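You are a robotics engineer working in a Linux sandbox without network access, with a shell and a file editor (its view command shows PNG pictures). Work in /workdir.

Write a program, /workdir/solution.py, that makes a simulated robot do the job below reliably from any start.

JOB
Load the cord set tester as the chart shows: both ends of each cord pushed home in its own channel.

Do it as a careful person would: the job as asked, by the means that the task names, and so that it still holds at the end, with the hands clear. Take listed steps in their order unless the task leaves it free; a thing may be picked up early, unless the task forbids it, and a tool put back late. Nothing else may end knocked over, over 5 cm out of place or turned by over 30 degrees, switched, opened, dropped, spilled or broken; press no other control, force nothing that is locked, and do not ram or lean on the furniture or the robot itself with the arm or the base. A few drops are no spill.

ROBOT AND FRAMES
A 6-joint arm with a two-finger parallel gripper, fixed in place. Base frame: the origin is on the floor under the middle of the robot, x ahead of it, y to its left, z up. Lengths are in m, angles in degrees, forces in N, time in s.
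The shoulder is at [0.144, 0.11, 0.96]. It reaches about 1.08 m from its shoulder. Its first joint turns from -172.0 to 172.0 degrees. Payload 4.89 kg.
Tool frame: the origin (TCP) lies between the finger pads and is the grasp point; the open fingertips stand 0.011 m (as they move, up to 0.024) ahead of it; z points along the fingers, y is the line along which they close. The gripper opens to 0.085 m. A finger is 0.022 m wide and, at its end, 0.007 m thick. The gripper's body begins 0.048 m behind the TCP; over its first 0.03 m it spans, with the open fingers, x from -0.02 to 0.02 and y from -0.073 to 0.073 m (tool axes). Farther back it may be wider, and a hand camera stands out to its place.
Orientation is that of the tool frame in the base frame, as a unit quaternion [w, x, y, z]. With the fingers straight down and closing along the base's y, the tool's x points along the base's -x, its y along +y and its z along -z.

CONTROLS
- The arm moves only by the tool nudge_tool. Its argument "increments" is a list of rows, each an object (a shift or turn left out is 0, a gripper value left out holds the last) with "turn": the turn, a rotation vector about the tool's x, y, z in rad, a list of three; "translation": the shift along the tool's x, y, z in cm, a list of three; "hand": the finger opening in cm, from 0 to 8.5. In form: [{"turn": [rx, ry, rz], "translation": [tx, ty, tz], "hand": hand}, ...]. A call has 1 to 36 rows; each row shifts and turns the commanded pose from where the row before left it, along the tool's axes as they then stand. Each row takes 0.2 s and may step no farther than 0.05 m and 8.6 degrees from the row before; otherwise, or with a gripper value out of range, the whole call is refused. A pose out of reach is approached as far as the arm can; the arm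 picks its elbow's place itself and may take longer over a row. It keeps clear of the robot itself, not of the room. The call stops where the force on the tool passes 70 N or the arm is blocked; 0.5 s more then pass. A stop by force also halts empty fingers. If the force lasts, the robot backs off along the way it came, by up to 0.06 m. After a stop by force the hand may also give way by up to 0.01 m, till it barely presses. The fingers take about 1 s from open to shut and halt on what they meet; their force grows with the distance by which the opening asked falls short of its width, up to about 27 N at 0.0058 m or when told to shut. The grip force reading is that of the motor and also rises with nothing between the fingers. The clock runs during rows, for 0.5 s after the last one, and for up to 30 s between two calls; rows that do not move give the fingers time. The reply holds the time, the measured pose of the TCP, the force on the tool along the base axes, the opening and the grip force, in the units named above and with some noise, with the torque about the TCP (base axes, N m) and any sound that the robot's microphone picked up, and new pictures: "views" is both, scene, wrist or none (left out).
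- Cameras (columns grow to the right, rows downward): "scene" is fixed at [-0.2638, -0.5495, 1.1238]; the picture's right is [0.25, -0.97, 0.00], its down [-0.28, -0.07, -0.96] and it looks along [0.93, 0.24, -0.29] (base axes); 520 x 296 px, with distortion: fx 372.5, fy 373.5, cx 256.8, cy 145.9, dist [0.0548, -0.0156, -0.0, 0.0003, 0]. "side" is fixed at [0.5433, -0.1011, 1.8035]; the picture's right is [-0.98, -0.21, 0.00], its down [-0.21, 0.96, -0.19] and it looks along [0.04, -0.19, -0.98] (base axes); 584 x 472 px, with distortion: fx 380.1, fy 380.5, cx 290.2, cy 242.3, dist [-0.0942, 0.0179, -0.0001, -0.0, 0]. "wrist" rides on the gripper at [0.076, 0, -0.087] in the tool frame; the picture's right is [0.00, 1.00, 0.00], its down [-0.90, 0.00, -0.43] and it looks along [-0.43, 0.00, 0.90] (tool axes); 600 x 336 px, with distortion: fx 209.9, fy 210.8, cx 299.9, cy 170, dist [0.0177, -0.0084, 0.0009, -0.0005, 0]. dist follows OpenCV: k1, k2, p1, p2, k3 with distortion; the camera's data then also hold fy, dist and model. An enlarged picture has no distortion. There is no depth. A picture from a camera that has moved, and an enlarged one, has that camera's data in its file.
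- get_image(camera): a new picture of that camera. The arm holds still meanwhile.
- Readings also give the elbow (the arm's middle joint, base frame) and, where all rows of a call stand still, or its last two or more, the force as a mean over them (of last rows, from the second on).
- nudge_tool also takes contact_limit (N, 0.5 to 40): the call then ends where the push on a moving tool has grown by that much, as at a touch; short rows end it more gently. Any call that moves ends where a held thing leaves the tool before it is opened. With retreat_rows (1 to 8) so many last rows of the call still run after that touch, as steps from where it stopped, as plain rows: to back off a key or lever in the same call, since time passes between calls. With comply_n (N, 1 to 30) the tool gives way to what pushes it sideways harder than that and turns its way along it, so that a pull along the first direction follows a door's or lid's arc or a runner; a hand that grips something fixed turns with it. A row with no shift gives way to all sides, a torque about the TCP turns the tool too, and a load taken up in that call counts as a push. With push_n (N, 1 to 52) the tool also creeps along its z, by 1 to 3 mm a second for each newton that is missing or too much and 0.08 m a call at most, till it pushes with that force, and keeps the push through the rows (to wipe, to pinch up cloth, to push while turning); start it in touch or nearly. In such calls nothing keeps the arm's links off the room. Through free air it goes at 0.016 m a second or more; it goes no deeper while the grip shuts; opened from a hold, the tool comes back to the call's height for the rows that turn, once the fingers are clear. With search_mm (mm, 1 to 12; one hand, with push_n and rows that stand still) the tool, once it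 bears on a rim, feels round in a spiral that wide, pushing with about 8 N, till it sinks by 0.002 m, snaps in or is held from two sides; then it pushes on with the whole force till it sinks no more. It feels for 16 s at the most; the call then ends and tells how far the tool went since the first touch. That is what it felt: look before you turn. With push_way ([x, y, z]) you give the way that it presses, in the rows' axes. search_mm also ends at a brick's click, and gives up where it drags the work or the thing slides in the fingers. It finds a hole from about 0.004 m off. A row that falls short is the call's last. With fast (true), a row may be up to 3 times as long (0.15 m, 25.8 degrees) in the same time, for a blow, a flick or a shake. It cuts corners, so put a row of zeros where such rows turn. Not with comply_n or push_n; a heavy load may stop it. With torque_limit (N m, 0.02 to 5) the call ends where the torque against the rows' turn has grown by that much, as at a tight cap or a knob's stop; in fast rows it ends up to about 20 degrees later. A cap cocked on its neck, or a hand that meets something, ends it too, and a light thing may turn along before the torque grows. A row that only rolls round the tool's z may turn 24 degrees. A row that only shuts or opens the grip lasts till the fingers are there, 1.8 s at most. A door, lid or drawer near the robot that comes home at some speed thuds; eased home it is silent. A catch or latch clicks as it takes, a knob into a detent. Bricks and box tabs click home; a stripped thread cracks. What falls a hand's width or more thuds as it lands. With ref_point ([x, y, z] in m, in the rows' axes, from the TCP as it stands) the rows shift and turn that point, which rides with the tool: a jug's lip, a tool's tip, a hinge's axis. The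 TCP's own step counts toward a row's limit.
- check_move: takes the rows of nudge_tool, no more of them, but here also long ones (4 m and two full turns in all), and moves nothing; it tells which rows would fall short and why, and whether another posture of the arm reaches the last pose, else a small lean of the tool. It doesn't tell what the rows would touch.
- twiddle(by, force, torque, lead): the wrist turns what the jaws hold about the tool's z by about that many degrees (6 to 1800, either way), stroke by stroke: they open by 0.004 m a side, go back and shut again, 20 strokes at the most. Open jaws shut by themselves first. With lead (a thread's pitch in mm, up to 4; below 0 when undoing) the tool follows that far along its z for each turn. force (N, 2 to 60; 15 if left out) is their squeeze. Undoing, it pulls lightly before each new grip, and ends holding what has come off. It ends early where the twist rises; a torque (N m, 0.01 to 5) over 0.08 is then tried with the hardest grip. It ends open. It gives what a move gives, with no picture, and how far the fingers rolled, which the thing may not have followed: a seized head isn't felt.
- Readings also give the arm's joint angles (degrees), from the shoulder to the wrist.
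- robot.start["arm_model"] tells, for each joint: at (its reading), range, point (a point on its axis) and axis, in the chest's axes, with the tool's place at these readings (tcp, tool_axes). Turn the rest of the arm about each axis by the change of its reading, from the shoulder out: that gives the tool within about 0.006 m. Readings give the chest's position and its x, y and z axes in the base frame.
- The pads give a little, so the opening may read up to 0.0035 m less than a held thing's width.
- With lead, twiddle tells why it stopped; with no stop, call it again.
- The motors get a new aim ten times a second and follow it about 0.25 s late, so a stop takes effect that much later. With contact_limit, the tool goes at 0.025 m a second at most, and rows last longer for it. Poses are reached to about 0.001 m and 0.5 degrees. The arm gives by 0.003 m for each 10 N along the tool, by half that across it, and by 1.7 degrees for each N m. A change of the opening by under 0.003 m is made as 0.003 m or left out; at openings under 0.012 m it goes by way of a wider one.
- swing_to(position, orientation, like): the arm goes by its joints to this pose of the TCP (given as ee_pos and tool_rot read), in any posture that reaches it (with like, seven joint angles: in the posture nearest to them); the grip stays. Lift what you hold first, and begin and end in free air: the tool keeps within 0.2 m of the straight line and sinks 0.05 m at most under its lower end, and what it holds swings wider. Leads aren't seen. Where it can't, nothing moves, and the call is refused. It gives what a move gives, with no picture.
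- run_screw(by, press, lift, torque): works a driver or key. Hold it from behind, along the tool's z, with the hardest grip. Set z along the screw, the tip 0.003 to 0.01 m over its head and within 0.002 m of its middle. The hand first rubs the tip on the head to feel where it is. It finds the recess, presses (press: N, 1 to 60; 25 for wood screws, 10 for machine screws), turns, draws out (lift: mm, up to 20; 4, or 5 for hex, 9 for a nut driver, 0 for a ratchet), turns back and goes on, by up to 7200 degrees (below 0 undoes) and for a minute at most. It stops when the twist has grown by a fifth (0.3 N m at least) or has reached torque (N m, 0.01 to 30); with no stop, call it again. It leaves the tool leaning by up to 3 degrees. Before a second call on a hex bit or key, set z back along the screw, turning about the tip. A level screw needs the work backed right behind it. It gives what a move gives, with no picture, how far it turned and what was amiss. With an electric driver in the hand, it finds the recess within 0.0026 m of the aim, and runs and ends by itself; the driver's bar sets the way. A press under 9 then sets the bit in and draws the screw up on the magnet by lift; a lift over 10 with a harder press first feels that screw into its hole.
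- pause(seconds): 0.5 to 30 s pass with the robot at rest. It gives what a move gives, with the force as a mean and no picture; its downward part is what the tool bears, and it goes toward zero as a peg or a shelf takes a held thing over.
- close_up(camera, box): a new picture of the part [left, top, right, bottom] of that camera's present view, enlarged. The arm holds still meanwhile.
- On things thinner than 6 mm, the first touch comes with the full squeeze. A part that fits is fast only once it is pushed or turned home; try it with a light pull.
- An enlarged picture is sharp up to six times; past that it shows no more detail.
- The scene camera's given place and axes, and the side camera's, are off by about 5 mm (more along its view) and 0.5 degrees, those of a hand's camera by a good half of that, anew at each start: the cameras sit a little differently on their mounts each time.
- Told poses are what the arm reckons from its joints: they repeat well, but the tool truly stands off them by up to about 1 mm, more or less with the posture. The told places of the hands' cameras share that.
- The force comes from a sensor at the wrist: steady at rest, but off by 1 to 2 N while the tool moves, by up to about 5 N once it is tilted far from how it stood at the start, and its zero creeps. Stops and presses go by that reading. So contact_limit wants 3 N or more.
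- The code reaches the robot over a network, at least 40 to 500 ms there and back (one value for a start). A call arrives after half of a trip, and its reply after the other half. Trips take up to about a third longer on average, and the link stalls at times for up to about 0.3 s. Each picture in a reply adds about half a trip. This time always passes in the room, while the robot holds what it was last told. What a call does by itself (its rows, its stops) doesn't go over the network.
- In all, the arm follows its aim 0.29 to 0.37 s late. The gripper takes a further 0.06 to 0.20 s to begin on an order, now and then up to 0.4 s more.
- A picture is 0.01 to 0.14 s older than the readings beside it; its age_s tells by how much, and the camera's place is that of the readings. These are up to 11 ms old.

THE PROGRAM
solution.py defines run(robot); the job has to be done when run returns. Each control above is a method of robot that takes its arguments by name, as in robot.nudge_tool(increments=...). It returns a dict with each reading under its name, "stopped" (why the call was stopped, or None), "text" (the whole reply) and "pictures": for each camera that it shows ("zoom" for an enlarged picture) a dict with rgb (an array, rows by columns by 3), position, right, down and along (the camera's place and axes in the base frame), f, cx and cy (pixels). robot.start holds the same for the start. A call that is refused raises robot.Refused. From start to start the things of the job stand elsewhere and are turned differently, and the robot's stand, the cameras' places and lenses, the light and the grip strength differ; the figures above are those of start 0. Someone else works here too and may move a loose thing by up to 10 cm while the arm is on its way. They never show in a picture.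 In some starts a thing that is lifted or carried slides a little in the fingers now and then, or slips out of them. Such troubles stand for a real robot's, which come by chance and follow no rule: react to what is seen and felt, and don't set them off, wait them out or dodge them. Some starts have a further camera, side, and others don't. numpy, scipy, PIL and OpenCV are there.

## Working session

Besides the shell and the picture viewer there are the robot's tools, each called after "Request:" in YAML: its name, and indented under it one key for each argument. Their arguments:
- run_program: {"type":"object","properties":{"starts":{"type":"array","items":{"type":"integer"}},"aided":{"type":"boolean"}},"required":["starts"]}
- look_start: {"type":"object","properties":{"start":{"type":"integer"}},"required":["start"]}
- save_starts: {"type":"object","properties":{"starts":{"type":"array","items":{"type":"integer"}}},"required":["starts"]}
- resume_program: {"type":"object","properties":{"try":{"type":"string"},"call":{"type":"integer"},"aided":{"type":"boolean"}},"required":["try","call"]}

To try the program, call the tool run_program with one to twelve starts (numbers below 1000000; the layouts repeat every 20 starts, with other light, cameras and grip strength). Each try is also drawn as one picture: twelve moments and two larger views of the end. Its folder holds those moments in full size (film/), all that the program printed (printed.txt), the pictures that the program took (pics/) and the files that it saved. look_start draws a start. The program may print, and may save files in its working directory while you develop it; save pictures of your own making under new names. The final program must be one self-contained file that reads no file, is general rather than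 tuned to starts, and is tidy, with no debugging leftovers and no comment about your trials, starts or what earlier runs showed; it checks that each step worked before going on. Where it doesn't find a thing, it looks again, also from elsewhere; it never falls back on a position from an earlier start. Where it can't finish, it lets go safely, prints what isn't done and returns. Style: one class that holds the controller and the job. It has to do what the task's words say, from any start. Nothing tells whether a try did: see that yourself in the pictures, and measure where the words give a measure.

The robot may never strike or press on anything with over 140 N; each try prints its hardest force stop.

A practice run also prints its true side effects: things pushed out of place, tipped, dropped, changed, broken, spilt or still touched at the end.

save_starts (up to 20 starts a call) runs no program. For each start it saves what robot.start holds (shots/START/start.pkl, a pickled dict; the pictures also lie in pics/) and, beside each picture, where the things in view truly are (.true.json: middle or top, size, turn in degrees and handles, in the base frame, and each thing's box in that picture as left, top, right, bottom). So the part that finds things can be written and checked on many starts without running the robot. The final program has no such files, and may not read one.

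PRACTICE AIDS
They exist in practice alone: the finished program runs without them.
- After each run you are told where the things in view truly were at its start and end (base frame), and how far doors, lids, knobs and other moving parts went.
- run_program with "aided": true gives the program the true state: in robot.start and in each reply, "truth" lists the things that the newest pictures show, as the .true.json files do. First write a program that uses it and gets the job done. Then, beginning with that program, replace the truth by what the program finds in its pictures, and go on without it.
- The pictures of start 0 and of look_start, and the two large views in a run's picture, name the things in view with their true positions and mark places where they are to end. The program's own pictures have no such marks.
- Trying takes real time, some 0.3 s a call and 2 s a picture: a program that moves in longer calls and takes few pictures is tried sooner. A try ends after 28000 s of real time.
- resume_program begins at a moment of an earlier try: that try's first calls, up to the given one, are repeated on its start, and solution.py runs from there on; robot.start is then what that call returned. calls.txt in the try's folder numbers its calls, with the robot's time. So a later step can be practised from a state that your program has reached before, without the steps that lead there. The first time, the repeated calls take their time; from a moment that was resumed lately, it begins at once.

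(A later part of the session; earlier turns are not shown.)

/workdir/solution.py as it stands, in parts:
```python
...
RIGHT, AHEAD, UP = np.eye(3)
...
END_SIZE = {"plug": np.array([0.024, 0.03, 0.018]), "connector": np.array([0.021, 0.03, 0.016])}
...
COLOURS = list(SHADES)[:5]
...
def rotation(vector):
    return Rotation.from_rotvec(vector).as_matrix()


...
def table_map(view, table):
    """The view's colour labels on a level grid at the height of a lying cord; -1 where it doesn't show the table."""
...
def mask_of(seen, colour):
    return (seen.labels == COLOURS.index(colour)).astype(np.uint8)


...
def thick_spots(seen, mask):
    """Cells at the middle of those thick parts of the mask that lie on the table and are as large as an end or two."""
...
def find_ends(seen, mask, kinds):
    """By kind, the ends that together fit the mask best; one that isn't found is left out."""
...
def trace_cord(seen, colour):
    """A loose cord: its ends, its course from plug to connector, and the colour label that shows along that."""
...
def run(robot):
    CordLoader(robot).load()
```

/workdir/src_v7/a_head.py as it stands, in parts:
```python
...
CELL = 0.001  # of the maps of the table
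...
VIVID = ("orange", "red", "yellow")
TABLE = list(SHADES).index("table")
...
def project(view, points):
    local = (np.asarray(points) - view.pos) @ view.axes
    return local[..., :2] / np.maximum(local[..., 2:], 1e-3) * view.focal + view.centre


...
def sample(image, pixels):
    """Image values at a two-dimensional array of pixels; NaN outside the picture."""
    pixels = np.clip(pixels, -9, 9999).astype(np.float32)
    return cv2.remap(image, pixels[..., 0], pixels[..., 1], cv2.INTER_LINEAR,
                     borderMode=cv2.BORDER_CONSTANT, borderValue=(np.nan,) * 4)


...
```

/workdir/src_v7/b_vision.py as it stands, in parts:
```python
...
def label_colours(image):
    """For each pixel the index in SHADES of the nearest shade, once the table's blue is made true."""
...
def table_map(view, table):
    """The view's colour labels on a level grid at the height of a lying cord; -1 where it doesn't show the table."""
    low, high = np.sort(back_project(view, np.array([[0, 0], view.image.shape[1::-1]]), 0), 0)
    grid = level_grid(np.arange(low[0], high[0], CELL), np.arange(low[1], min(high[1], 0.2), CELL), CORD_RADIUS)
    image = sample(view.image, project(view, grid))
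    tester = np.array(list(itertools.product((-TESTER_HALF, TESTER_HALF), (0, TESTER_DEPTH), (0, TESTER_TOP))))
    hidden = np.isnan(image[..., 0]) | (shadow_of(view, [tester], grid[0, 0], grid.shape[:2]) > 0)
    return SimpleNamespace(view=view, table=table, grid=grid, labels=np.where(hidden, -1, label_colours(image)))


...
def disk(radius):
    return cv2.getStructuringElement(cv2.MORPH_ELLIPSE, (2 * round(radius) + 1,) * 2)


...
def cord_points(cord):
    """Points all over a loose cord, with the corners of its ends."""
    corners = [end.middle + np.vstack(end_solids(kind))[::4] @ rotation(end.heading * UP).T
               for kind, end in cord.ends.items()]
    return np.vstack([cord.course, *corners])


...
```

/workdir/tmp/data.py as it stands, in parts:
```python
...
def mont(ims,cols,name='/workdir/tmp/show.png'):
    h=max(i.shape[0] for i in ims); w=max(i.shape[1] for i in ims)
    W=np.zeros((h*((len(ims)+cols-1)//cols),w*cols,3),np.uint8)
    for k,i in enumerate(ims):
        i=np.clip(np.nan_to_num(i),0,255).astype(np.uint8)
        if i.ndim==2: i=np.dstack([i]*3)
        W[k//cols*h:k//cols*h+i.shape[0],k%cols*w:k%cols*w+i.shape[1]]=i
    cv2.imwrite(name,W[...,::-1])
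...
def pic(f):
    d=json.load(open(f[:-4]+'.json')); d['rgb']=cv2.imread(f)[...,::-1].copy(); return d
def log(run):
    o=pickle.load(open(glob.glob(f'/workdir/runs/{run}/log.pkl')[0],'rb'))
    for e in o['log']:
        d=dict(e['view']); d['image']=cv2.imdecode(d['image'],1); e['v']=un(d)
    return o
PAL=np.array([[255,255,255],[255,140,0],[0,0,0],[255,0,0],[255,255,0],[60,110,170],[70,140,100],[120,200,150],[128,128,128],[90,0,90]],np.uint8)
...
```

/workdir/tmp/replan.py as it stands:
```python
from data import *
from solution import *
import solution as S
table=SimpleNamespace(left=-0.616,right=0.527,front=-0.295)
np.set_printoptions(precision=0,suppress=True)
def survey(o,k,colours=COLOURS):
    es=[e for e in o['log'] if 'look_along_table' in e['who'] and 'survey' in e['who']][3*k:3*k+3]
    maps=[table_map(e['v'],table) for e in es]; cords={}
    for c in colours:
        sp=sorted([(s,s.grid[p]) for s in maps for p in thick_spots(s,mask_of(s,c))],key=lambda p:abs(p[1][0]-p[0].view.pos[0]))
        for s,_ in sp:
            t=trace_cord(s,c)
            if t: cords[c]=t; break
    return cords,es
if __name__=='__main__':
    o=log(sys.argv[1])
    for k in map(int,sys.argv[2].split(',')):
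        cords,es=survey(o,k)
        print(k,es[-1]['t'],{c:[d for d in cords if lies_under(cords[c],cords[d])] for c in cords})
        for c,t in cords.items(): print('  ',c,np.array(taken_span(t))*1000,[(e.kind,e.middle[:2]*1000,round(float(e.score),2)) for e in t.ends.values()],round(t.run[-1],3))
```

```bash
cd /workdir; sed -n 380,800p src/c_class.py
```

```text
            self.set_down()
        self.set_hand(opening)
        self.go(self.aim_pos - 0.04 * self.aim_axes[:, 2], step=0.015)
        self.rise()

    def unwind(self, end, place, heading):
        """Lift an end over the cord that its own is wound round, and set it down at `place`."""
        if not self.take_end(end.kind, end.middle, end.heading):
            return
        start, shift = self.aim_pos.copy(), (place - end.middle) * [1, 1, 0]
        if self.go(start + 0.04 * UP, step=0.01, contact_limit=8):
            self.go(start + shift + 0.04 * UP, [heading, END_LEAN, 0], step=0.01, contact_limit=8)
        self.go(np.array([*self.aim_pos[:2], start[2] + 0.003]), step=0.007, contact_limit=5)
        self.let_go(END_SIZE[end.kind][0] + 0.008)

    # ---- plugging in

    def home(self, colour, kind):
        """Where the middle of an end's body is once it is pushed home."""
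        return np.array([self.lanes[colour] + SOCKET_OFFSET[kind], -END_SIZE[kind][1] / 2, SOCKET_HEIGHT])

    def filled_lanes(self, *but):
        """The lanes in which some cord, other than those named, is plugged in."""
        return [lane for colour, lane in self.lanes.items() if self.seated[colour] and colour not in but]

    def find_in_lane(self, colour):
        """The next end to plug in, if the cord's loose ends lie fairly in front of their sockets; else None."""
        seen = self.look_down(self.lanes[colour], 0.115, 0.17, 9)
        mask = mask_of(seen, colour)
        for kind in self.seated[colour]:
            shadow = end_shadow(seen, kind, self.home(colour, kind), 0, seen.grid[0, 0], mask.shape)
            mask[cv2.dilate(shadow, disk(3)) > 0] = 0
        kinds = [kind for kind in END_SIZE if kind not in self.seated[colour]]
        ends = list(map(find_ends(seen, mask, kinds).get, kinds))
        for end in ends:
            if not end or abs(end.heading) > END_ASKEW or abs(end.middle - self.home(colour, end.kind))[0] > 0.08:
                return None
            if any(abs(end.middle[0] - lane) < 0.055 for lane in self.filled_lanes(colour)):
                return None
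        return ends[0] if len(ends) == 1 or ends[0].middle[0] < ends[1].middle[0] - 0.02 else None

    def held_end(self):
        """Where the middle of the held end's body is, by the arm's reckoning."""
        pos, axes = self.tool_pose()
        return pos + axes @ self.grip

    def holding_at(self, middle):
        """The tool pose that has the held end level and square to the tester, with its middle at that place."""
        angles = np.array([0, self.level_lean, 0])
        return middle - tool_axes(*angles) @ self.grip, angles

    def take_end(self, kind, middle, heading):
        """Grip an end by the sides of its body."""
        above = END_GRIP_HEIGHT - END_SIZE[kind][2] / 2
        pos = middle + above * UP - (0.001 + above * np.tan(END_LEAN)) * direction(heading)
        if not self.lower_onto(pos, np.array([heading, END_LEAN, 0]), END_OPENING, parting=True):
            return False
        if abs(self.set_hand(0) - END_SIZE[kind][0]) > 0.0022:
            self.let_go(END_OPENING)
            return False
        pos, axes = self.tool_pose()
        self.grip, self.level_lean = axes.T @ (middle - pos) * [1, 0, 1], END_LEAN
        return True

    def gauge_grip(self, colour, end):
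        """See how the end just gripped sits in the fingers; False, with it let go, if it isn't alone there."""
        view = self.look_close(end.middle, 190)
        fit = fit_lying_end(view, end.kind, self.held_end(), end.heading)
        if fit is None or crossed_by_cord(view, colour, end.kind, fit[0], end.heading):
            self.let_go(END_OPENING)
            return False
        pos, axes = self.tool_pose()
        self.grip, self.level_lean = axes.T @ (fit[0] - pos), END_LEAN - fit[1]
        return True

    def bring_to_socket(self, colour, kind):
        ready = self.holding_at(self.home(colour, kind) - STAND_OFF * AHEAD)
        lifted = (np.array([*self.aim_pos[:2], ready[0][2]]), self.angles)
        square = (np.array([ready[0][0], min(ready[0][1], lifted[0][1] + 0.02), ready[0][2]]), ready[1])
        return self.follow(self.line((self.aim_pos, self.angles), lifted, 0.011) + self.line(lifted, square, 0.015)
                           + self.line(square, ready, 0.015))

    def take_aim(self, colour, kind):
        """Where to push the held end to, from one picture of it and its socket. None if it has slipped."""
        home, held = self.home(colour, kind), self.held_end()
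        view = self.look_close(held + 0.008 * AHEAD, 190)
        slip, socket = end_shift(view, kind, held, 45), socket_shift(view, self.lanes[colour], kind)
        if slip is None or np.linalg.norm(slip) > 0.0015:
            return None
        return home if socket is None else home + (socket - slip) * RIGHT

    def ease_off(self):
        """Stop pushing: command the pose that the tool has."""
        self.aim_pos, self.aim_axes = self.tool_pose()
        self.follow([(self.aim_pos, self.angles)])

    def push_home(self, colour, kind):
        """Ease the held end's pins into their socket and push it home. True once it is there."""
        for aside, up in ((0, 0), (0, 0.0013), (0, -0.0013), (0.0012, 0), (-0.0012, 0)):
            aim = self.take_aim(colour, kind)
            if aim is None or not self.go(*self.holding_at(aim + [aside, -0.019, up]), step=0.005):
                return False
            entered = self.go(*self.holding_at(aim + [aside, -0.0105, up]), step=0.002, contact_limit=13, pressing=True)
            if entered and self.held_end()[1] > aim[1] - 0.0127:
                self.go(*self.holding_at(aim + [aside / 2, 0.007, up / 2]), step=0.002, contact_limit=28, pressing=True)
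                snapped = "snap" in str(self.reply.get("heard"))
                all_the_way = self.held_end()[1] > aim[1] - 0.002
                self.ease_off()
                return snapped or all_the_way and self.seat_gap(colour, kind) < 0
            self.ease_off()
            self.go(*self.holding_at(aim - STAND_OFF * AHEAD), step=0.006)
        return False

    def put_back(self, colour, kind):
        """Draw the held end away from its socket and set it down on the table."""
        away = self.home(colour, kind) - 0.06 * AHEAD
        if self.reply["opening"] > 0.012 and self.go(*self.holding_at(away), step=0.005):
            self.go(*self.holding_at(np.array([*away[:2], END_SIZE[kind][2] / 2 + 0.002])), step=0.007, contact_limit=6)
        self.let_go(END_OPENING)

    def seat_gap(self, colour, kind):
        """How far an end stands out of its socket; infinite if it isn't seen there."""
        home = self.home(colour, kind)
        shift = end_shift(self.look_close(home, 170), kind, home, 45)
        return np.inf if shift is None or abs(shift[0]) > 0.003 or shift[1] > 0.0025 else -shift[1]

    def inspect(self, colour, kind):
        """Look at a socket from above, and if need be from in front, and note whether its end is home.

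        Gives how far the end stands out.
        """
        gap = np.inf
        for back, lean in ((0.035, 0), (0.07, 20)):
            if gap > SEATED_GAP:
                self.travel_near(self.home(colour, kind) + [0, -back, 0.09], np.radians([0, lean, 0]), WIDE_OPEN)
                gap = min(gap, self.seat_gap(colour, kind))
        self.seated[colour] = self.seated[colour] - {kind} if gap > SEATED_GAP else self.seated[colour] | {kind}
        return gap

    def plug_end(self, colour, end):
        """Take an end, push it home and see that it stays there; else put it back. False if it couldn't be taken."""
        if not (self.take_end(end.kind, end.middle, end.heading) and self.gauge_grip(colour, end)):
            return False
        if self.bring_to_socket(colour, end.kind) and self.push_home(colour, end.kind):
            self.set_hand(END_OPENING)
            if self.seat_gap(colour, end.kind) < SEATED_GAP:
                self.seated[colour].add(end.kind)
            else:
                self.inspect(colour, end.kind)
            self.rise()
        else:
            self.put_back(colour, end.kind)
        return True

    def plug_in(self, colour):
        """Push both ends of a cord that lies in its lane home; if that fails, leave it loose to be laid anew."""
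        misses = 0
        for _ in range(8):
            end = self.find_in_lane(colour)
            if end is None:
                break
            misses = 0 if self.plug_end(colour, end) else misses + 1
            if len(self.seated[colour]) == len(END_SIZE):
                return
            if misses == 2:
                break
        self.unplug(colour)

    def unplug(self, colour):
        """Draw out whichever ends of a cord are in their sockets, be it only part way."""
        for kind in END_SIZE:
            gap = self.inspect(colour, kind)
            if gap < np.inf and self.take_end(kind, self.home(colour, kind) - max(gap, 0) * AHEAD, 0):
                self.put_back(colour, kind)
                self.inspect(colour, kind)

    # ---- the job

    def undone(self):
        return [f"{colour} {kind}" for colour in COLOURS for kind in END_SIZE if kind not in self.seated[colour]]

    def advance(self):
        """Take the job one step on: finish a cord that is half plugged in, or else move a loose one."""
        begun = [colour for colour in COLOURS if len(self.seated[colour]) == 1]
        if begun:
            self.plug_in(begun[0])
            return
        cords, places = self.survey([colour for colour in COLOURS if not self.seated[colour]])
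        if not places:
            raise RuntimeError("no loose cord is to be seen on the table")
        muddled = [colour for colour in places if colour not in cords or self.fumbles[colour] > 1]
        wound = [(cord.colour, move) for cord, other in itertools.permutations(cords.values(), 2)
                 if self.unwinds[cord.colour] < 2 and (move := unwinding(cord, other))]
        if wound:
            self.unwinds[wound[0][0]] += 1
            self.unwind(*wound[0][1])
        elif muddled and not (self.stretched and cords):
            self.stretched = min(muddled, key=lambda colour: colour == self.stretched)
            self.fumbles[self.stretched] = 0
            self.stretch_out(self.stretched, places[self.stretched])
        else:
            self.stretched = None
            self.move_cord(*self.next_move(cords), cords)

    def move_cord(self, colour, place, cords):
        """Carry a cord to a place, and plug it in if that is its lane; one that is laid anew goes a little aside."""
        in_lane = place == self.lanes[colour]
        aside = (0, -0.018, 0.018)[self.lays[colour] % 3] if in_lane else 0
        if not self.carry(cords[colour], place + aside, [cord for cord in cords.values() if cord.colour != colour]):
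            self.fumbles[colour] += 1
            return
        self.fumbles[colour] = 0
        self.parked.add(colour)
        if in_lane:
            self.parked.clear()
            self.lays[colour] += 1
            self.plug_in(colour)

    def all_home(self):
        """Look at every socket once more, and push back any end that has come part way out."""
        for colour, kind in itertools.product(self.lanes, END_SIZE):
            home, gap = self.home(colour, kind), self.inspect(colour, kind)
            if SEATED_GAP < gap < np.inf and self.take_end(kind, home - gap * AHEAD, 0):
                self.go(*self.holding_at(home + 0.007 * AHEAD), step=0.002, contact_limit=28, pressing=True)
                self.ease_off()
                self.let_go(END_OPENING)
                self.inspect(colour, kind)
        return not self.undone()

    def work(self):
        """Go on till every end has been seen home in one last round. False if it doesn't come to that."""
        if not self.lanes:
            self.find_tester()
            self.table = table_edges(self.look_along_table())
            self.lanes = self.consult_chart()
        for _ in range(40):
            if not self.undone() and self.all_home():
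                return True
            self.advance()
        return False

    def stand_clear(self):
        """Set down whatever the hand holds, let go and raise the hand, giving way to any cord that it is caught on."""
        self.adopt_pose()
        self.set_down()
        self.set_hand(END_OPENING)
        pulls = []
        while not self.go(*self.within_reach([*self.aim_pos[:2], CARRY_HEIGHT], self.angles * RIGHT), contact_limit=8):
            pulls.append(direction(heading_of(self.reply["force"]) - self.turn))
            if len(pulls) > 5:
                return
            self.go(np.array([*(self.aim_pos + 0.08 * pulls[0])[:2], TRAVEL_HEIGHT]), contact_limit=20)

    def load(self):
        """Do the job. After any trouble, let go and take it up again, a few times; then tell what isn't done."""
        done = False
        for _ in range(5):
            try:
                done = self.work()
                break
            except Exception as trouble:
                print(f"Interrupted: {trouble}")
            finally:
                self.stand_clear()
        if done:
            print("All cords are plugged in.")
        else:
            print("Not done: " + (", ".join(self.undone()) or "the last check of the sockets"))
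```

```bash
cd /workdir/tmp; cat data.py | head -60; cat t10.py | head -60; ls ../runs/034_start611/pics | grep zoom | sed -n 30,90p | tr '\n' ' '; python3 fsv.py 034_start611 0.665 -0.328
```

```text
import sys,pickle,glob,numpy as np,cv2
sys.path.insert(0,'/workdir')
from types import SimpleNamespace
def un(d):
    v=SimpleNamespace(**d); v.image=v.image.astype(np.float32); return v
def load(s):
    f=sorted(glob.glob(f'/workdir/runs/0*_start{s}/out.pkl'))[-1]
    return pickle.load(open(f,'rb'))
def mont(ims,cols,name='/workdir/tmp/show.png'):
    h=max(i.shape[0] for i in ims); w=max(i.shape[1] for i in ims)
    W=np.zeros((h*((len(ims)+cols-1)//cols),w*cols,3),np.uint8)
    for k,i in enumerate(ims):
        i=np.clip(np.nan_to_num(i),0,255).astype(np.uint8)
        if i.ndim==2: i=np.dstack([i]*3)
        W[k//cols*h:k//cols*h+i.shape[0],k%cols*w:k%cols*w+i.shape[1]]=i
    cv2.imwrite(name,W[...,::-1])
import json
def pic(f):
    d=json.load(open(f[:-4]+'.json')); d['rgb']=cv2.imread(f)[...,::-1].copy(); return d
def log(run):
    o=pickle.load(open(glob.glob(f'/workdir/runs/{run}/log.pkl')[0],'rb'))
    for e in o['log']:
        d=dict(e['view']); d['image']=cv2.imdecode(d['image'],1); e['v']=un(d)
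    return o
PAL=np.array([[255,255,255],[255,140,0],[0,0,0],[255,0,0],[255,255,0],[60,110,170],[70,140,100],[120,200,150],[128,128,128],[90,0,90]],np.uint8)
def mapof(v):
    import solution as S
    return S.table_map(v)
"""old and new trace_cord on every logged survey view"""
from replan import *
import importlib.util,re
sp=importlib.util.spec_from_file_location('old','/workdir/tmp/final_031.py'); O=importlib.util.module_from_spec(sp); sp.loader.exec_module(O)
tot=0
for run in sys.argv[1:]:
    o=log(run); es=[e for e in o['log'] if 'look_down' in e['who'] and ('survey' in e['who'] or '<genexpr>' in e['who'])]
    for e in es[:15]:
        seen=table_map(e['v'],table)
        for c in COLOURS:
            if len(thick_spots(seen,mask_of(seen,c)))==0: continue
            a,b=O.trace_cord(seen,c),trace_cord(seen,c); tot+=1
            mid=lambda t:None if t is None else (np.interp(t.run[-1]/2,t.run,t.course[:,0]).round(3).item(),np.interp(t.run[-1]/2,t.run,t.course[:,1]).round(3).item(),round(float(t.run[-1]),3),round(float(t.ends['plug'].middle[0]),3))
            if (a is None)!=(b is None) or (a and np.abs(np.subtract(mid(a),mid(b))).max()>0.004): print(run,round(e['t']),round(e['v'].pos[0],2),c,mid(a),mid(b),flush=True)
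print(tot)
038_zoom.png 054_zoom.json 054_zoom.png 057_zoom.json 057_zoom.png 059_zoom.json 059_zoom.png 062_zoom.json 062_zoom.png 076_zoom.json 076_zoom.png 078_zoom.json 078_zoom.png 080_zoom.json 080_zoom.png 083_zoom.json 083_zoom.png 085_zoom.json 085_zoom.png 088_zoom.json 088_zoom.png 100_zoom.json 100_zoom.png 102_zoom.json 102_zoom.png 104_zoom.json 104_zoom.png 107_zoom.json 107_zoom.png 109_zoom.json 109_zoom.png 111_zoom.json 111_zoom.png 114_zoom.json 114_zoom.png 127_zoom.json 127_zoom.png 130_zoom.json 130_zoom.png 132_zoom.json 132_zoom.png 135_zoom.json 135_zoom.png 148_zoom.json 148_zoom.png 154_zoom.json 154_zoom.png 156_zoom.json 156_zoom.png 163_zoom.json 163_zoom.png 166_zoom.json 166_zoom.png 173_zoom.json 173_zoom.png 175_zoom.json 175_zoom.png 181_zoom.json 181_zoom.png 185_zoom.json 185_zoom.png 
```

View /workdir/tmp/show.png

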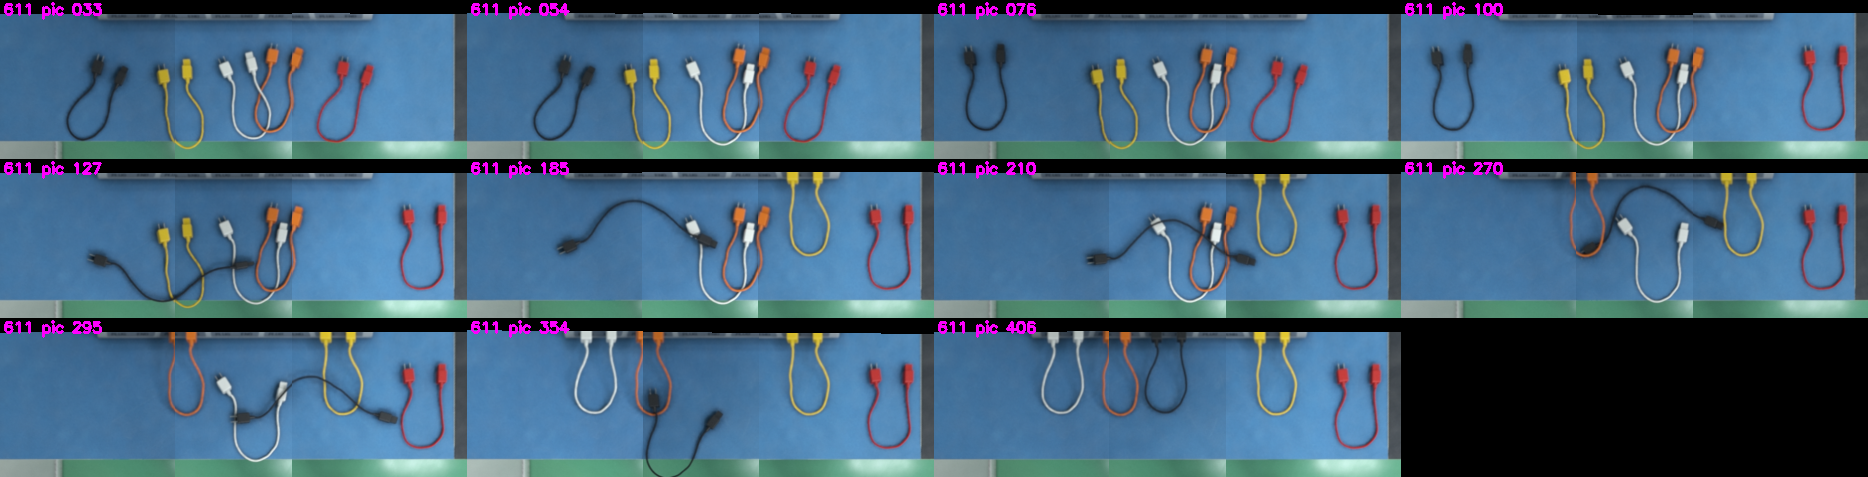

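```bash
cd /workdir/tmp; cat > fv.py <<'EOF'
"""views of a final-build run in the tester's frame"""
from data import *
from solution import *
def views(run,x,y,turn=-135,black=None):
    d=glob.glob(f'/workdir/runs/{run}')[0]
    R=rotation(np.radians(turn)*UP)
    origin=np.array([x,y,0.74])-R@np.array([-0.028,-0.015,0])
    vs={}
    for f in sorted(glob.glob(d+'/pics/*zoom.png')):
        p=pic(f); pos=R.T@(p['position']-origin); ax=R.T@np.column_stack([p['right'],p['down'],p['along']])
        k=int(f.split('/')[-1][:3])
        vs[k]=SimpleNamespace(k=k,image=p['rgb'].astype(np.float32),focal=np.array([p['f'],p.get('fy',p['f'])]),centre=np.array([p['cx'],p['cy']]),pos=pos,axes=ax)
    return vs
table=SimpleNamespace(left=-0.56,right=0.53,front=-0.265)
EOF
cat > t11.py <<'EOF'
from fv import *
vs=views('034_start611',0.665,-0.328)
ims=[]
for k in sorted(vs):
    if 76<=k<=135:
        v=vs[k]; seen=table_map(v,table); own=mask_of(seen,'black')
        sp=thick_spots(seen,own)
        ends=find_ends(seen,own,END_SIZE)
        t=trace_cord(seen,'black')
        print(k,v.pos.round(2),[seen.grid[s][:2].round(3).tolist() for s in sp],{a:(e.middle[:2].round(3).tolist(),round(float(np.degrees(e.heading))),round(float(e.score),2)) for a,e in ends.items()},t and round(t.run[-1],3))
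        if 100<=k<=114: ims+= [v.image, PAL[seen.labels][::-1]]
ims=[cv2.resize(i.astype(np.uint8),(600,336),interpolation=cv2.INTER_NEAREST) for i in ims]
mont(ims,4)
EOF
python3 t11.py
```

```text
76 [-0.28 -0.29  0.48] [[-0.475, -0.099], [-0.402, -0.09]] {'plug': ([-0.473, -0.101], 14, 0.8), 'connector': ([-0.4, -0.098], -2, 0.79)} None
78 [ 0.   -0.29  0.48] [[-0.4, -0.092]] {'connector': ([-0.395, -0.099], 2, 0.83)} None
80 [ 0.28 -0.29  0.48] [] {} None
83 [-0.41 -0.35  0.5 ] [[-0.401, -0.091], [-0.474, -0.099]] {'plug': ([-0.473, -0.102], 8, 0.84), 'connector': ([-0.402, -0.098], -2, 0.84)} None
85 [-0.31 -0.18  0.51] [[-0.475, -0.099], [-0.402, -0.09]] {'plug': ([-0.472, -0.1], 2, 0.79), 'connector': ([-0.4, -0.096], 4, 0.81)} None
88 [ 0.3  -0.32  0.22] [] {} None
100 [ 0.28 -0.29  0.48] [] {} None
102 [ 0.   -0.29  0.48] [[-0.4, -0.092]] {'connector': ([-0.395, -0.099], -2, 0.82)} None
104 [-0.28 -0.29  0.48] [[-0.475, -0.1], [-0.402, -0.091]] {'plug': ([-0.473, -0.101], 8, 0.79), 'connector': ([-0.399, -0.098], 2, 0.79)} None
107 [-0.4  -0.35  0.51] [[-0.402, -0.091], [-0.475, -0.1]] {'plug': ([-0.474, -0.102], 8, 0.81), 'connector': ([-0.402, -0.099], -2, 0.82)} None
109 [-0.3  -0.18  0.51] [[-0.402, -0.089], [-0.475, -0.099]] {'plug': ([-0.473, -0.1], 8, 0.79), 'connector': ([-0.401, -0.096], 0, 0.81)} None
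111 [-0.45 -0.41  0.51] [[-0.473, -0.106], [-0.402, -0.104]] {'plug': ([-0.472, -0.113], 4, 0.62)} None
114 [-0.4  -0.17  0.27] [[-0.403, -0.09], [-0.476, -0.099]] {'plug': ([-0.475, -0.1], 4, 0.83), 'connector': ([-0.403, -0.097], -2, 0.89)} None
127 [-0.28 -0.29  0.48] [[-0.322, -0.202], [0.016, -0.214]] {'plug': ([-0.32, -0.202], 70, 0.78), 'connector': ([0.005, -0.216], -82, 0.67)} 0.33
130 [ 0.   -0.29  0.48] [[-0.319, -0.203], [0.015, -0.214]] {'plug': ([-0.315, -0.204], 76, 0.83), 'connector': ([0.019, -0.214], 100, 0.67)} 0.394
132 [ 0.28 -0.29  0.48] [[0.017, -0.214]] {'connector': ([0.019, -0.215], -80, 0.68)} None
135 [-0.03 -0.29  0.22] [] {} None
```

View /workdir/tmp/show.png

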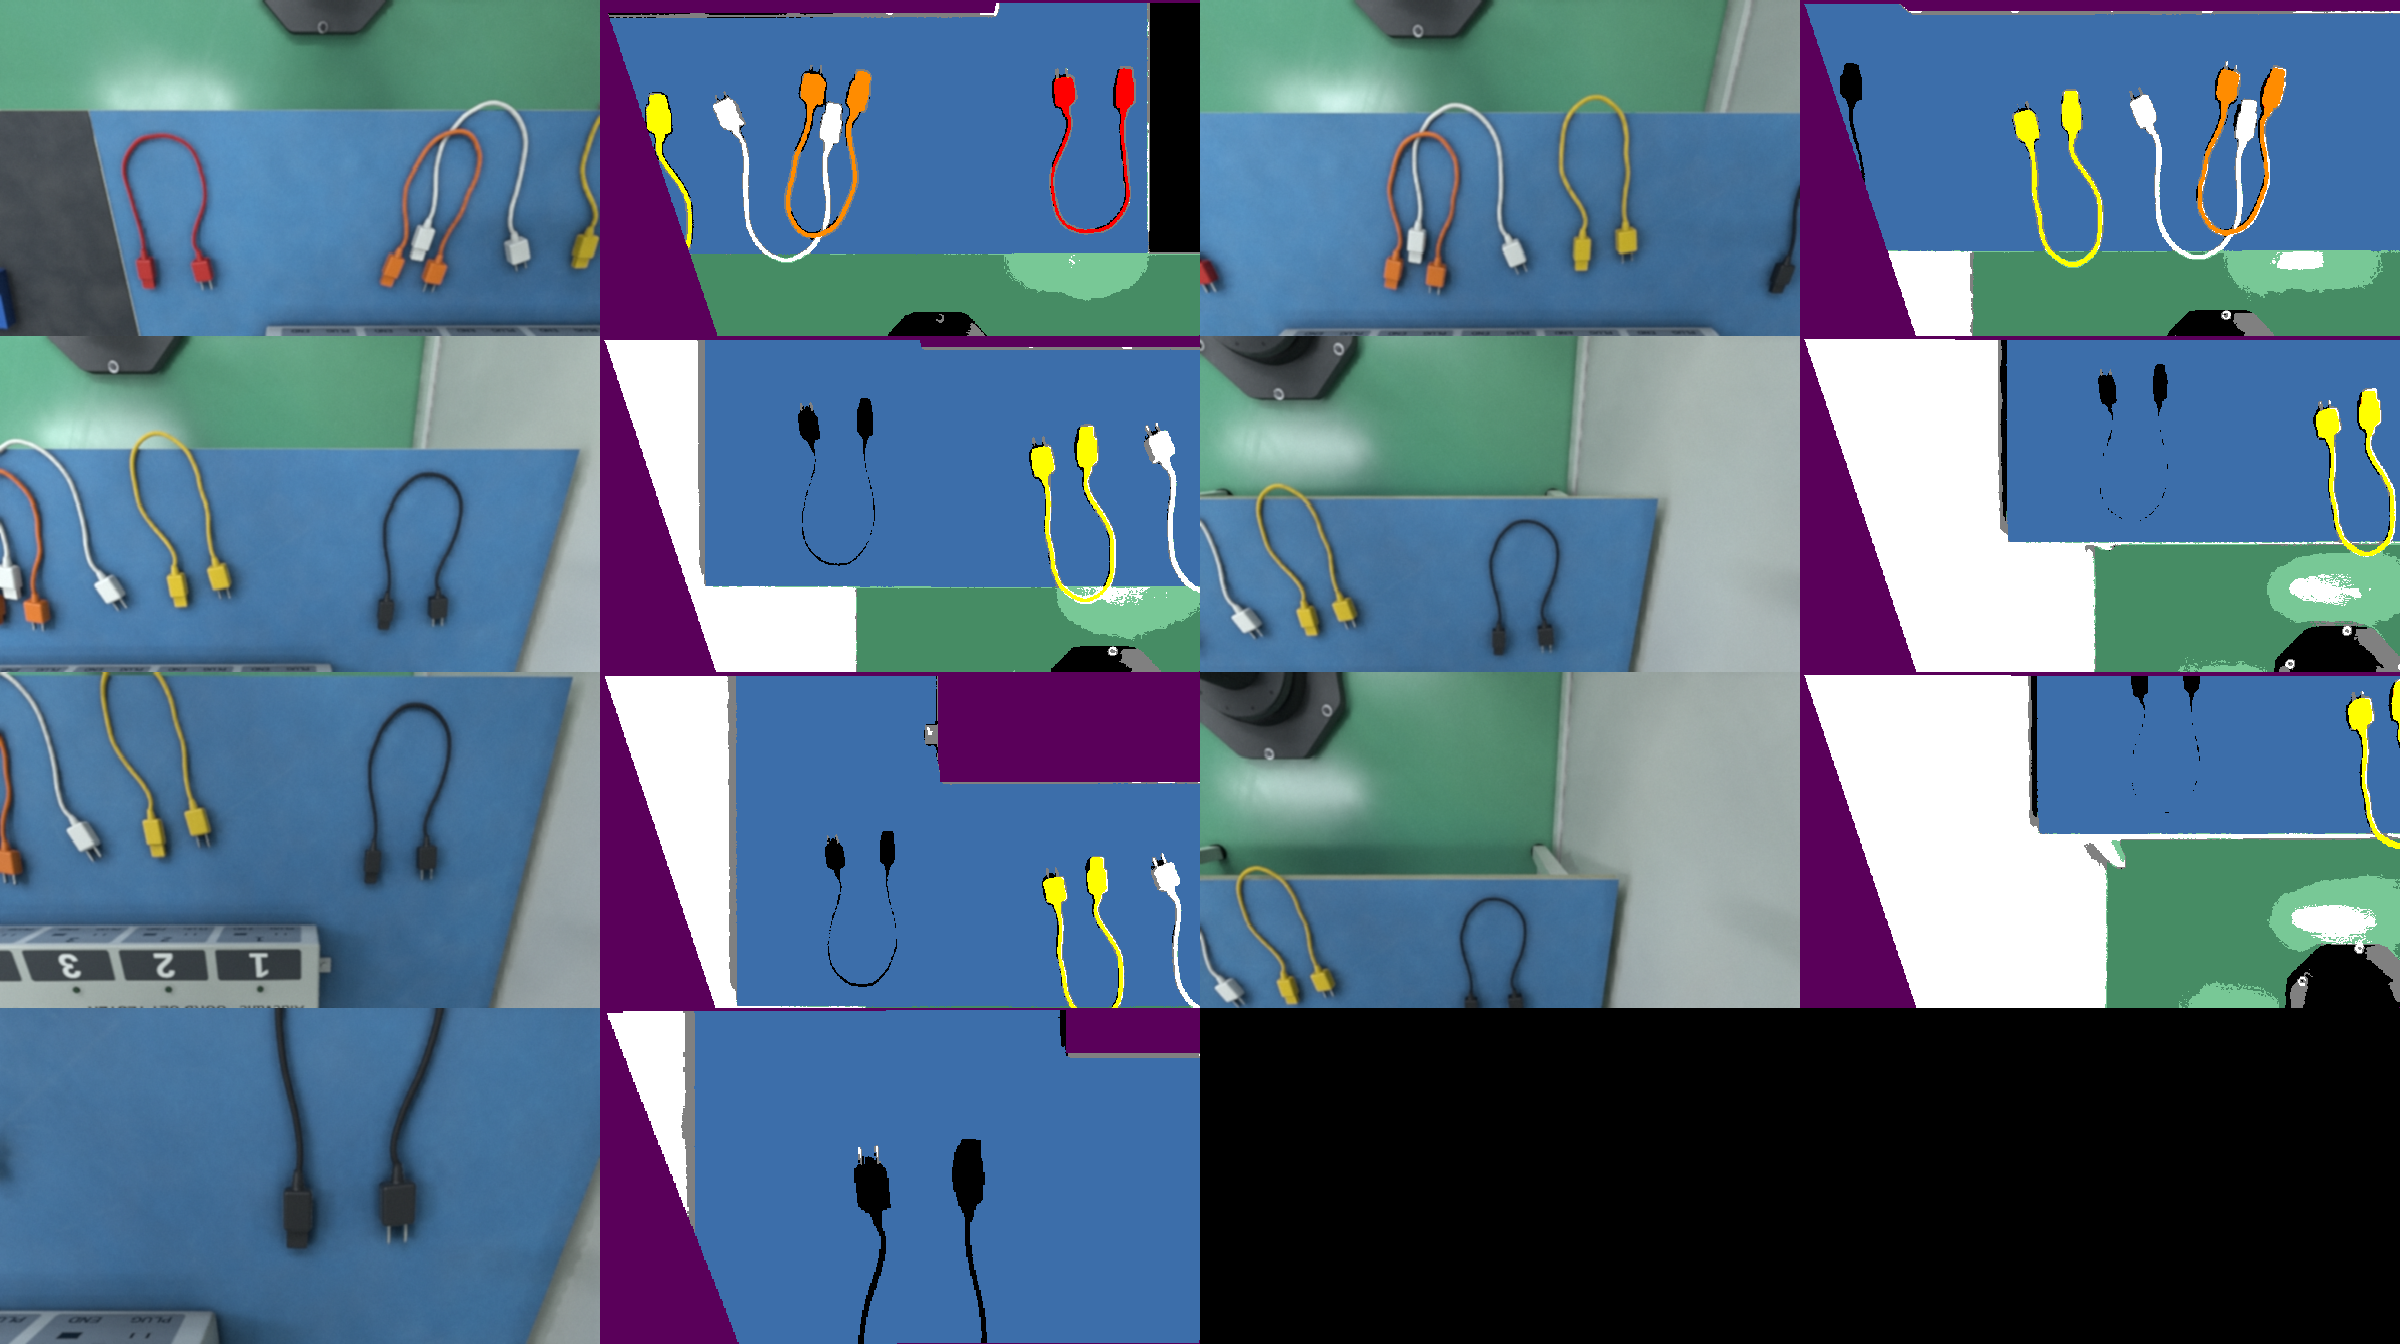

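```bash
cd /workdir/tmp; cat replan.py | head -30; ls ../runs | grep -E '^03[0-4]' | tr '\n' ' '; ls ../runs/*/log.pkl | wc -l; nproc; awk '{print}' ../runs/034_start611/calls.txt | sed -n 100,135p | cut -c1-150
```

```text
from data import *
from solution import *
import solution as S
table=SimpleNamespace(left=-0.616,right=0.527,front=-0.295)
np.set_printoptions(precision=0,suppress=True)
def survey(o,k,colours=COLOURS):
    es=[e for e in o['log'] if 'look_along_table' in e['who'] and 'survey' in e['who']][3*k:3*k+3]
    maps=[table_map(e['v'],table) for e in es]; cords={}
    for c in colours:
        sp=sorted([(s,s.grid[p]) for s in maps for p in thick_spots(s,mask_of(s,c))],key=lambda p:abs(p[1][0]-p[0].view.pos[0]))
        for s,_ in sp:
            t=trace_cord(s,c)
            if t: cords[c]=t; break
    return cords,es
if __name__=='__main__':
    o=log(sys.argv[1])
    for k in map(int,sys.argv[2].split(',')):
        cords,es=survey(o,k)
        print(k,es[-1]['t'],{c:[d for d in cords if lies_under(cords[c],cords[d])] for c in cords})
        for c,t in cords.items(): print('  ',c,np.array(taken_span(t))*1000,[(e.kind,e.middle[:2]*1000,round(float(e.score),2)) for e in t.ends.values()],round(t.run[-1],3))
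030_start311 031_start400 031_start402 031_start405 031_start409 031_start411 031_start412 031_start413 031_start415 031_start416 031_start417 031_start418 031_start419 032_start429 032_start431 032_start432 032_start433 032_start439 033_start501 033_start503 033_start504 033_start506 033_start507 033_start508 033_start509 033_start510 033_start511 033_start512 033_start514 033_start519 034_start600 034_start602 034_start605 034_start609 034_start611 034_start612 034_start613 034_start615 034_start616 034_start617 034_start618 034_start619 105
2
100 234.3 s nudge_tool
101 235.5 s nudge_tool
102 238.6 s nudge_tool
103 238.7 s close_up
104 241.0 s nudge_tool
105 241.0 s close_up
106 243.5 s nudge_tool
107 243.6 s close_up
108 254.2 s nudge_tool
109 254.3 s close_up
110 255.7 s nudge_tool
111 259.5 s nudge_tool
112 261.1 s nudge_tool
113 269.0 s nudge_tool
114 270.6 s nudge_tool
115 273.1 s nudge_tool
116 276.7 s nudge_tool
117 278.1 s nudge_tool
118 279.9 s nudge_tool
119 283.4 s nudge_tool
120 283.5 s close_up
121 286.1 s nudge_tool
122 289.0 s nudge_tool
123 290.5 s nudge_tool
124 292.1 s nudge_tool
125 293.7 s nudge_tool
126 293.8 s close_up
127 296.9 s nudge_tool
128 296.9 s close_up
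129 298.5 s nudge_tool
130 300.2 s nudge_tool
131 302.8 s nudge_tool
132 303.8 s nudge_tool
133 306.0 s nudge_tool
134 306.1 s close_up
135 307.6 s nudge_tool
```

```bash
cd /workdir/tmp; cat > t12.py <<'EOF'
from replan import *
import fv,os
def stats(name,vlist):
    for v in vlist:
        seen=table_map(v,table)
        if len(thick_spots(seen,mask_of(seen,'black')))<2: continue
        im=np.nan_to_num(sample(v.image,project(v,seen.grid)))
        blue=im[...,2]*(seen.labels>=0)
        lvl=np.median(blue[seen.labels==TABLE])
        around=np.minimum(cv2.morphologyEx(blue,cv2.MORPH_CLOSE,disk(5)),1.15*lvl)
        ratio=blue/np.maximum(around,1)
        t=trace_cord(seen,'black')
        if t is None: 
            print(name,'no trace'); continue
        ij=np.round((t.course[40:-40,:2]-seen.grid[0,0,:2])/CELL).astype(int)
        r=cv2.erode(ratio,disk(1))[ij[:,1],ij[:,0]]
        near=np.zeros(ratio.shape,np.uint8); ij=np.round((cord_points(t)[:,:2]-seen.grid[0,0,:2])/CELL).astype(int).clip(0,np.array(ratio.shape[::-1])-1); near[ij[:,1],ij[:,0]]=1
        near=cv2.dilate(near,disk(14))|cv2.dilate(sum(mask_of(seen,c) for c in VIVID),disk(2))|cv2.dilate((seen.labels<0).astype(np.uint8),disk(7))
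        oth=ratio[(near==0)&(seen.labels==TABLE)]
        print(name,'cord med %.2f p90 %.2f'%(np.median(r),np.percentile(r,90)),'black-labelled %.2f'%np.mean(t.shown==2),'others <.75:',(oth<.75).sum(),'<.7:',(oth<.7).sum(),'<.65:',(oth<.65).sum(),'<.6',(oth<.6).sum(),flush=True)
        return
vs=fv.views('034_start611',0.665,-0.328)
stats('611',[vs[k] for k in (33,35,37,54,57,59,127) if k in vs])
seenstart=set()
for f in sorted(glob.glob('/workdir/runs/*/log.pkl'))[::-1]:
    run=f.split('/')[-2]; s=run.split('start')[-1]
    if s in seenstart: continue
    seenstart.add(s)
    try:
        o=log(run); es=[e for e in o['log'] if 'look_along_table' in e['who'] and 'survey' in e['who']][:3]
        stats(run,[e['v'] for e in es])
    except Exception as e: print(run,'err',e)
EOF
timeout 560 python3 t12.py 2>&1 | sort -k4 -r | awk 'NR<=22 || /no trace|err/'
```

```text
611 cord med 0.45 p90 0.49 black-labelled 0.95 others <.75: 401 <.7: 262 <.65: 144 <.6 82
029_start307 cord med 0.44 p90 0.48 black-labelled 0.99 others <.75: 1073 <.7: 588 <.65: 263 <.6 69
032_start432 cord med 0.43 p90 0.53 black-labelled 0.98 others <.75: 751 <.7: 296 <.65: 79 <.6 19
029_start305 cord med 0.43 p90 0.47 black-labelled 1.00 others <.75: 1235 <.7: 927 <.65: 637 <.6 402
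030_start311 cord med 0.42 p90 0.47 black-labelled 1.00 others <.75: 163 <.7: 90 <.65: 19 <.6 0
032_start431 cord med 0.42 p90 0.46 black-labelled 1.00 others <.75: 634 <.7: 366 <.65: 193 <.6 102
029_start308 cord med 0.42 p90 0.46 black-labelled 1.00 others <.75: 567 <.7: 310 <.65: 154 <.6 68
033_start504 cord med 0.42 p90 0.45 black-labelled 1.00 others <.75: 1032 <.7: 572 <.65: 268 <.6 111
033_start519 cord med 0.41 p90 0.55 black-labelled 0.98 others <.75: 1101 <.7: 623 <.65: 259 <.6 81
032_start439 cord med 0.40 p90 0.55 black-labelled 0.98 others <.75: 993 <.7: 671 <.65: 403 <.6 240
029_start306 cord med 0.40 p90 0.43 black-labelled 0.99 others <.75: 1272 <.7: 788 <.65: 393 <.6 149
033_start512 cord med 0.39 p90 0.46 black-labelled 0.98 others <.75: 413 <.7: 236 <.65: 106 <.6 23
033_start501 cord med 0.39 p90 0.43 black-labelled 1.00 others <.75: 618 <.7: 439 <.65: 297 <.6 191
033_start514 cord med 0.38 p90 0.43 black-labelled 1.00 others <.75: 1013 <.7: 519 <.65: 195 <.6 58
032_start429 cord med 0.38 p90 0.42 black-labelled 1.00 others <.75: 1412 <.7: 919 <.65: 495 <.6 204
033_start506 cord med 0.38 p90 0.41 black-labelled 1.00 others <.75: 1497 <.7: 927 <.65: 535 <.6 234
028_start211 cord med 0.37 p90 0.41 black-labelled 1.00 others <.75: 417 <.7: 230 <.65: 121 <.6 55
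033_start508 cord med 0.37 p90 0.40 black-labelled 1.00 others <.75: 703 <.7: 456 <.65: 277 <.6 156
029_start304 cord med 0.36 p90 0.41 black-labelled 1.00 others <.75: 1657 <.7: 976 <.65: 527 <.6 244
029_start319 cord med 0.35 p90 0.53 black-labelled 0.98 others <.75: 1204 <.7: 845 <.65: 588 <.6 358
032_start433 cord med 0.35 p90 0.48 black-labelled 1.00 others <.75: 1017 <.7: 684 <.65: 406 <.6 224
033_start503 cord med 0.35 p90 0.41 black-labelled 1.00 others <.75: 747 <.7: 443 <.65: 230 <.6 109
611 no trace
033_start511 no trace
033_start501 no trace
029_start310 no trace
029_start301 no trace
007_start0 err 'log'
```

```bash
cd /workdir; cat tmp/sub.py; cp solution.py tmp/final_034.py
python3 - <<'EOF'
p='/workdir/src/b_vision.py'; s=open(p).read()
old='''    return SimpleNamespace(view=view, table=table, grid=grid, labels=np.where(hidden, -1, label_colours(image)))
'''
new='''    labels = np.where(hidden, -1, label_colours(image))
    blue = np.where(labels == TABLE, image[..., 2], 0)
    narrow = blue < 0.62 * cv2.morphologyEx(blue, cv2.MORPH_CLOSE, disk(0.005 / CELL))
    labels[narrow & (labels == TABLE)] = COLOURS.index("black")  # a blurred black cord has the hue of shaded table
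    return SimpleNamespace(view=view, table=table, grid=grid, labels=labels)
'''
assert s.count(old)==1; open(p,'w').write(s.replace(old,new))
EOF
cat mk.sh; ./mk.sh final; cd tmp; python3 t11.py
```

```text
def sub(p,pairs):
    p='/workdir/src/'+p; s=open(p).read()
    for a,b in pairs:
        assert s.count(a)==1,(s.count(a),a)
        s=s.replace(a,b)
    open(p,'w').write(s)
#!/bin/bash
# mk.sh [final|drop|...]
cd /workdir
if [ "$1" = final ]; then cat src/a_head.py src/b_vision.py src/c_class.py src/t_final.py > solution.py
else cat src/a_head.py src/b_vision.py src/c_class.py src/t_debug.py ${1:+src/t_$1.py} > solution.py; fi
python3 -c "import ast;ast.parse(open('solution.py').read())"
76 [-0.28 -0.29  0.48] [[-0.475, -0.099], [-0.402, -0.09]] {'plug': ([-0.473, -0.101], 14, 0.8), 'connector': ([-0.4, -0.098], -2, 0.79)} 0.338
78 [ 0.   -0.29  0.48] [[-0.4, -0.092]] {'connector': ([-0.395, -0.099], 2, 0.83)} None
80 [ 0.28 -0.29  0.48] [] {} None
83 [-0.41 -0.35  0.5 ] [[-0.401, -0.091], [-0.474, -0.099]] {'plug': ([-0.473, -0.102], 8, 0.84), 'connector': ([-0.402, -0.098], -2, 0.84)} 0.338
85 [-0.31 -0.18  0.51] [[-0.475, -0.099], [-0.402, -0.09]] {'plug': ([-0.472, -0.1], 2, 0.79), 'connector': ([-0.4, -0.096], 4, 0.8)} 0.34
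88 [ 0.3  -0.32  0.22] [] {} None
100 [ 0.28 -0.29  0.48] [] {} None
102 [ 0.   -0.29  0.48] [[-0.4, -0.092]] {'connector': ([-0.395, -0.099], -2, 0.82)} None
104 [-0.28 -0.29  0.48] [[-0.475, -0.1], [-0.402, -0.091]] {'plug': ([-0.473, -0.101], 8, 0.79), 'connector': ([-0.399, -0.098], 2, 0.79)} 0.339
107 [-0.4  -0.35  0.51] [[-0.402, -0.091], [-0.475, -0.1]] {'plug': ([-0.474, -0.102], 8, 0.81), 'connector': ([-0.402, -0.099], -2, 0.82)} 0.337
109 [-0.3  -0.18  0.51] [[-0.402, -0.089], [-0.475, -0.099]] {'plug': ([-0.473, -0.1], 8, 0.79), 'connector': ([-0.401, -0.096], 0, 0.81)} 0.338
111 [-0.45 -0.41  0.51] [[-0.473, -0.106], [-0.402, -0.104]] {'plug': ([-0.472, -0.113], 4, 0.62)} None
114 [-0.4  -0.17  0.27] [[-0.403, -0.09], [-0.476, -0.099]] {'plug': ([-0.475, -0.1], 4, 0.83), 'connector': ([-0.403, -0.097], -2, 0.89)} None
127 [-0.28 -0.29  0.48] [[-0.322, -0.202], [0.016, -0.214]] {'plug': ([-0.32, -0.202], 70, 0.78), 'connector': ([0.005, -0.215], -84, 0.66)} 0.331
130 [ 0.   -0.29  0.48] [[-0.319, -0.203], [0.015, -0.214]] {'plug': ([-0.315, -0.204], 76, 0.83), 'connector': ([0.019, -0.214], 100, 0.67)} 0.394
132 [ 0.28 -0.29  0.48] [[0.017, -0.214]] {'connector': ([0.019, -0.215], -80, 0.68)} None
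135 [-0.03 -0.29  0.22] [] {} None
```

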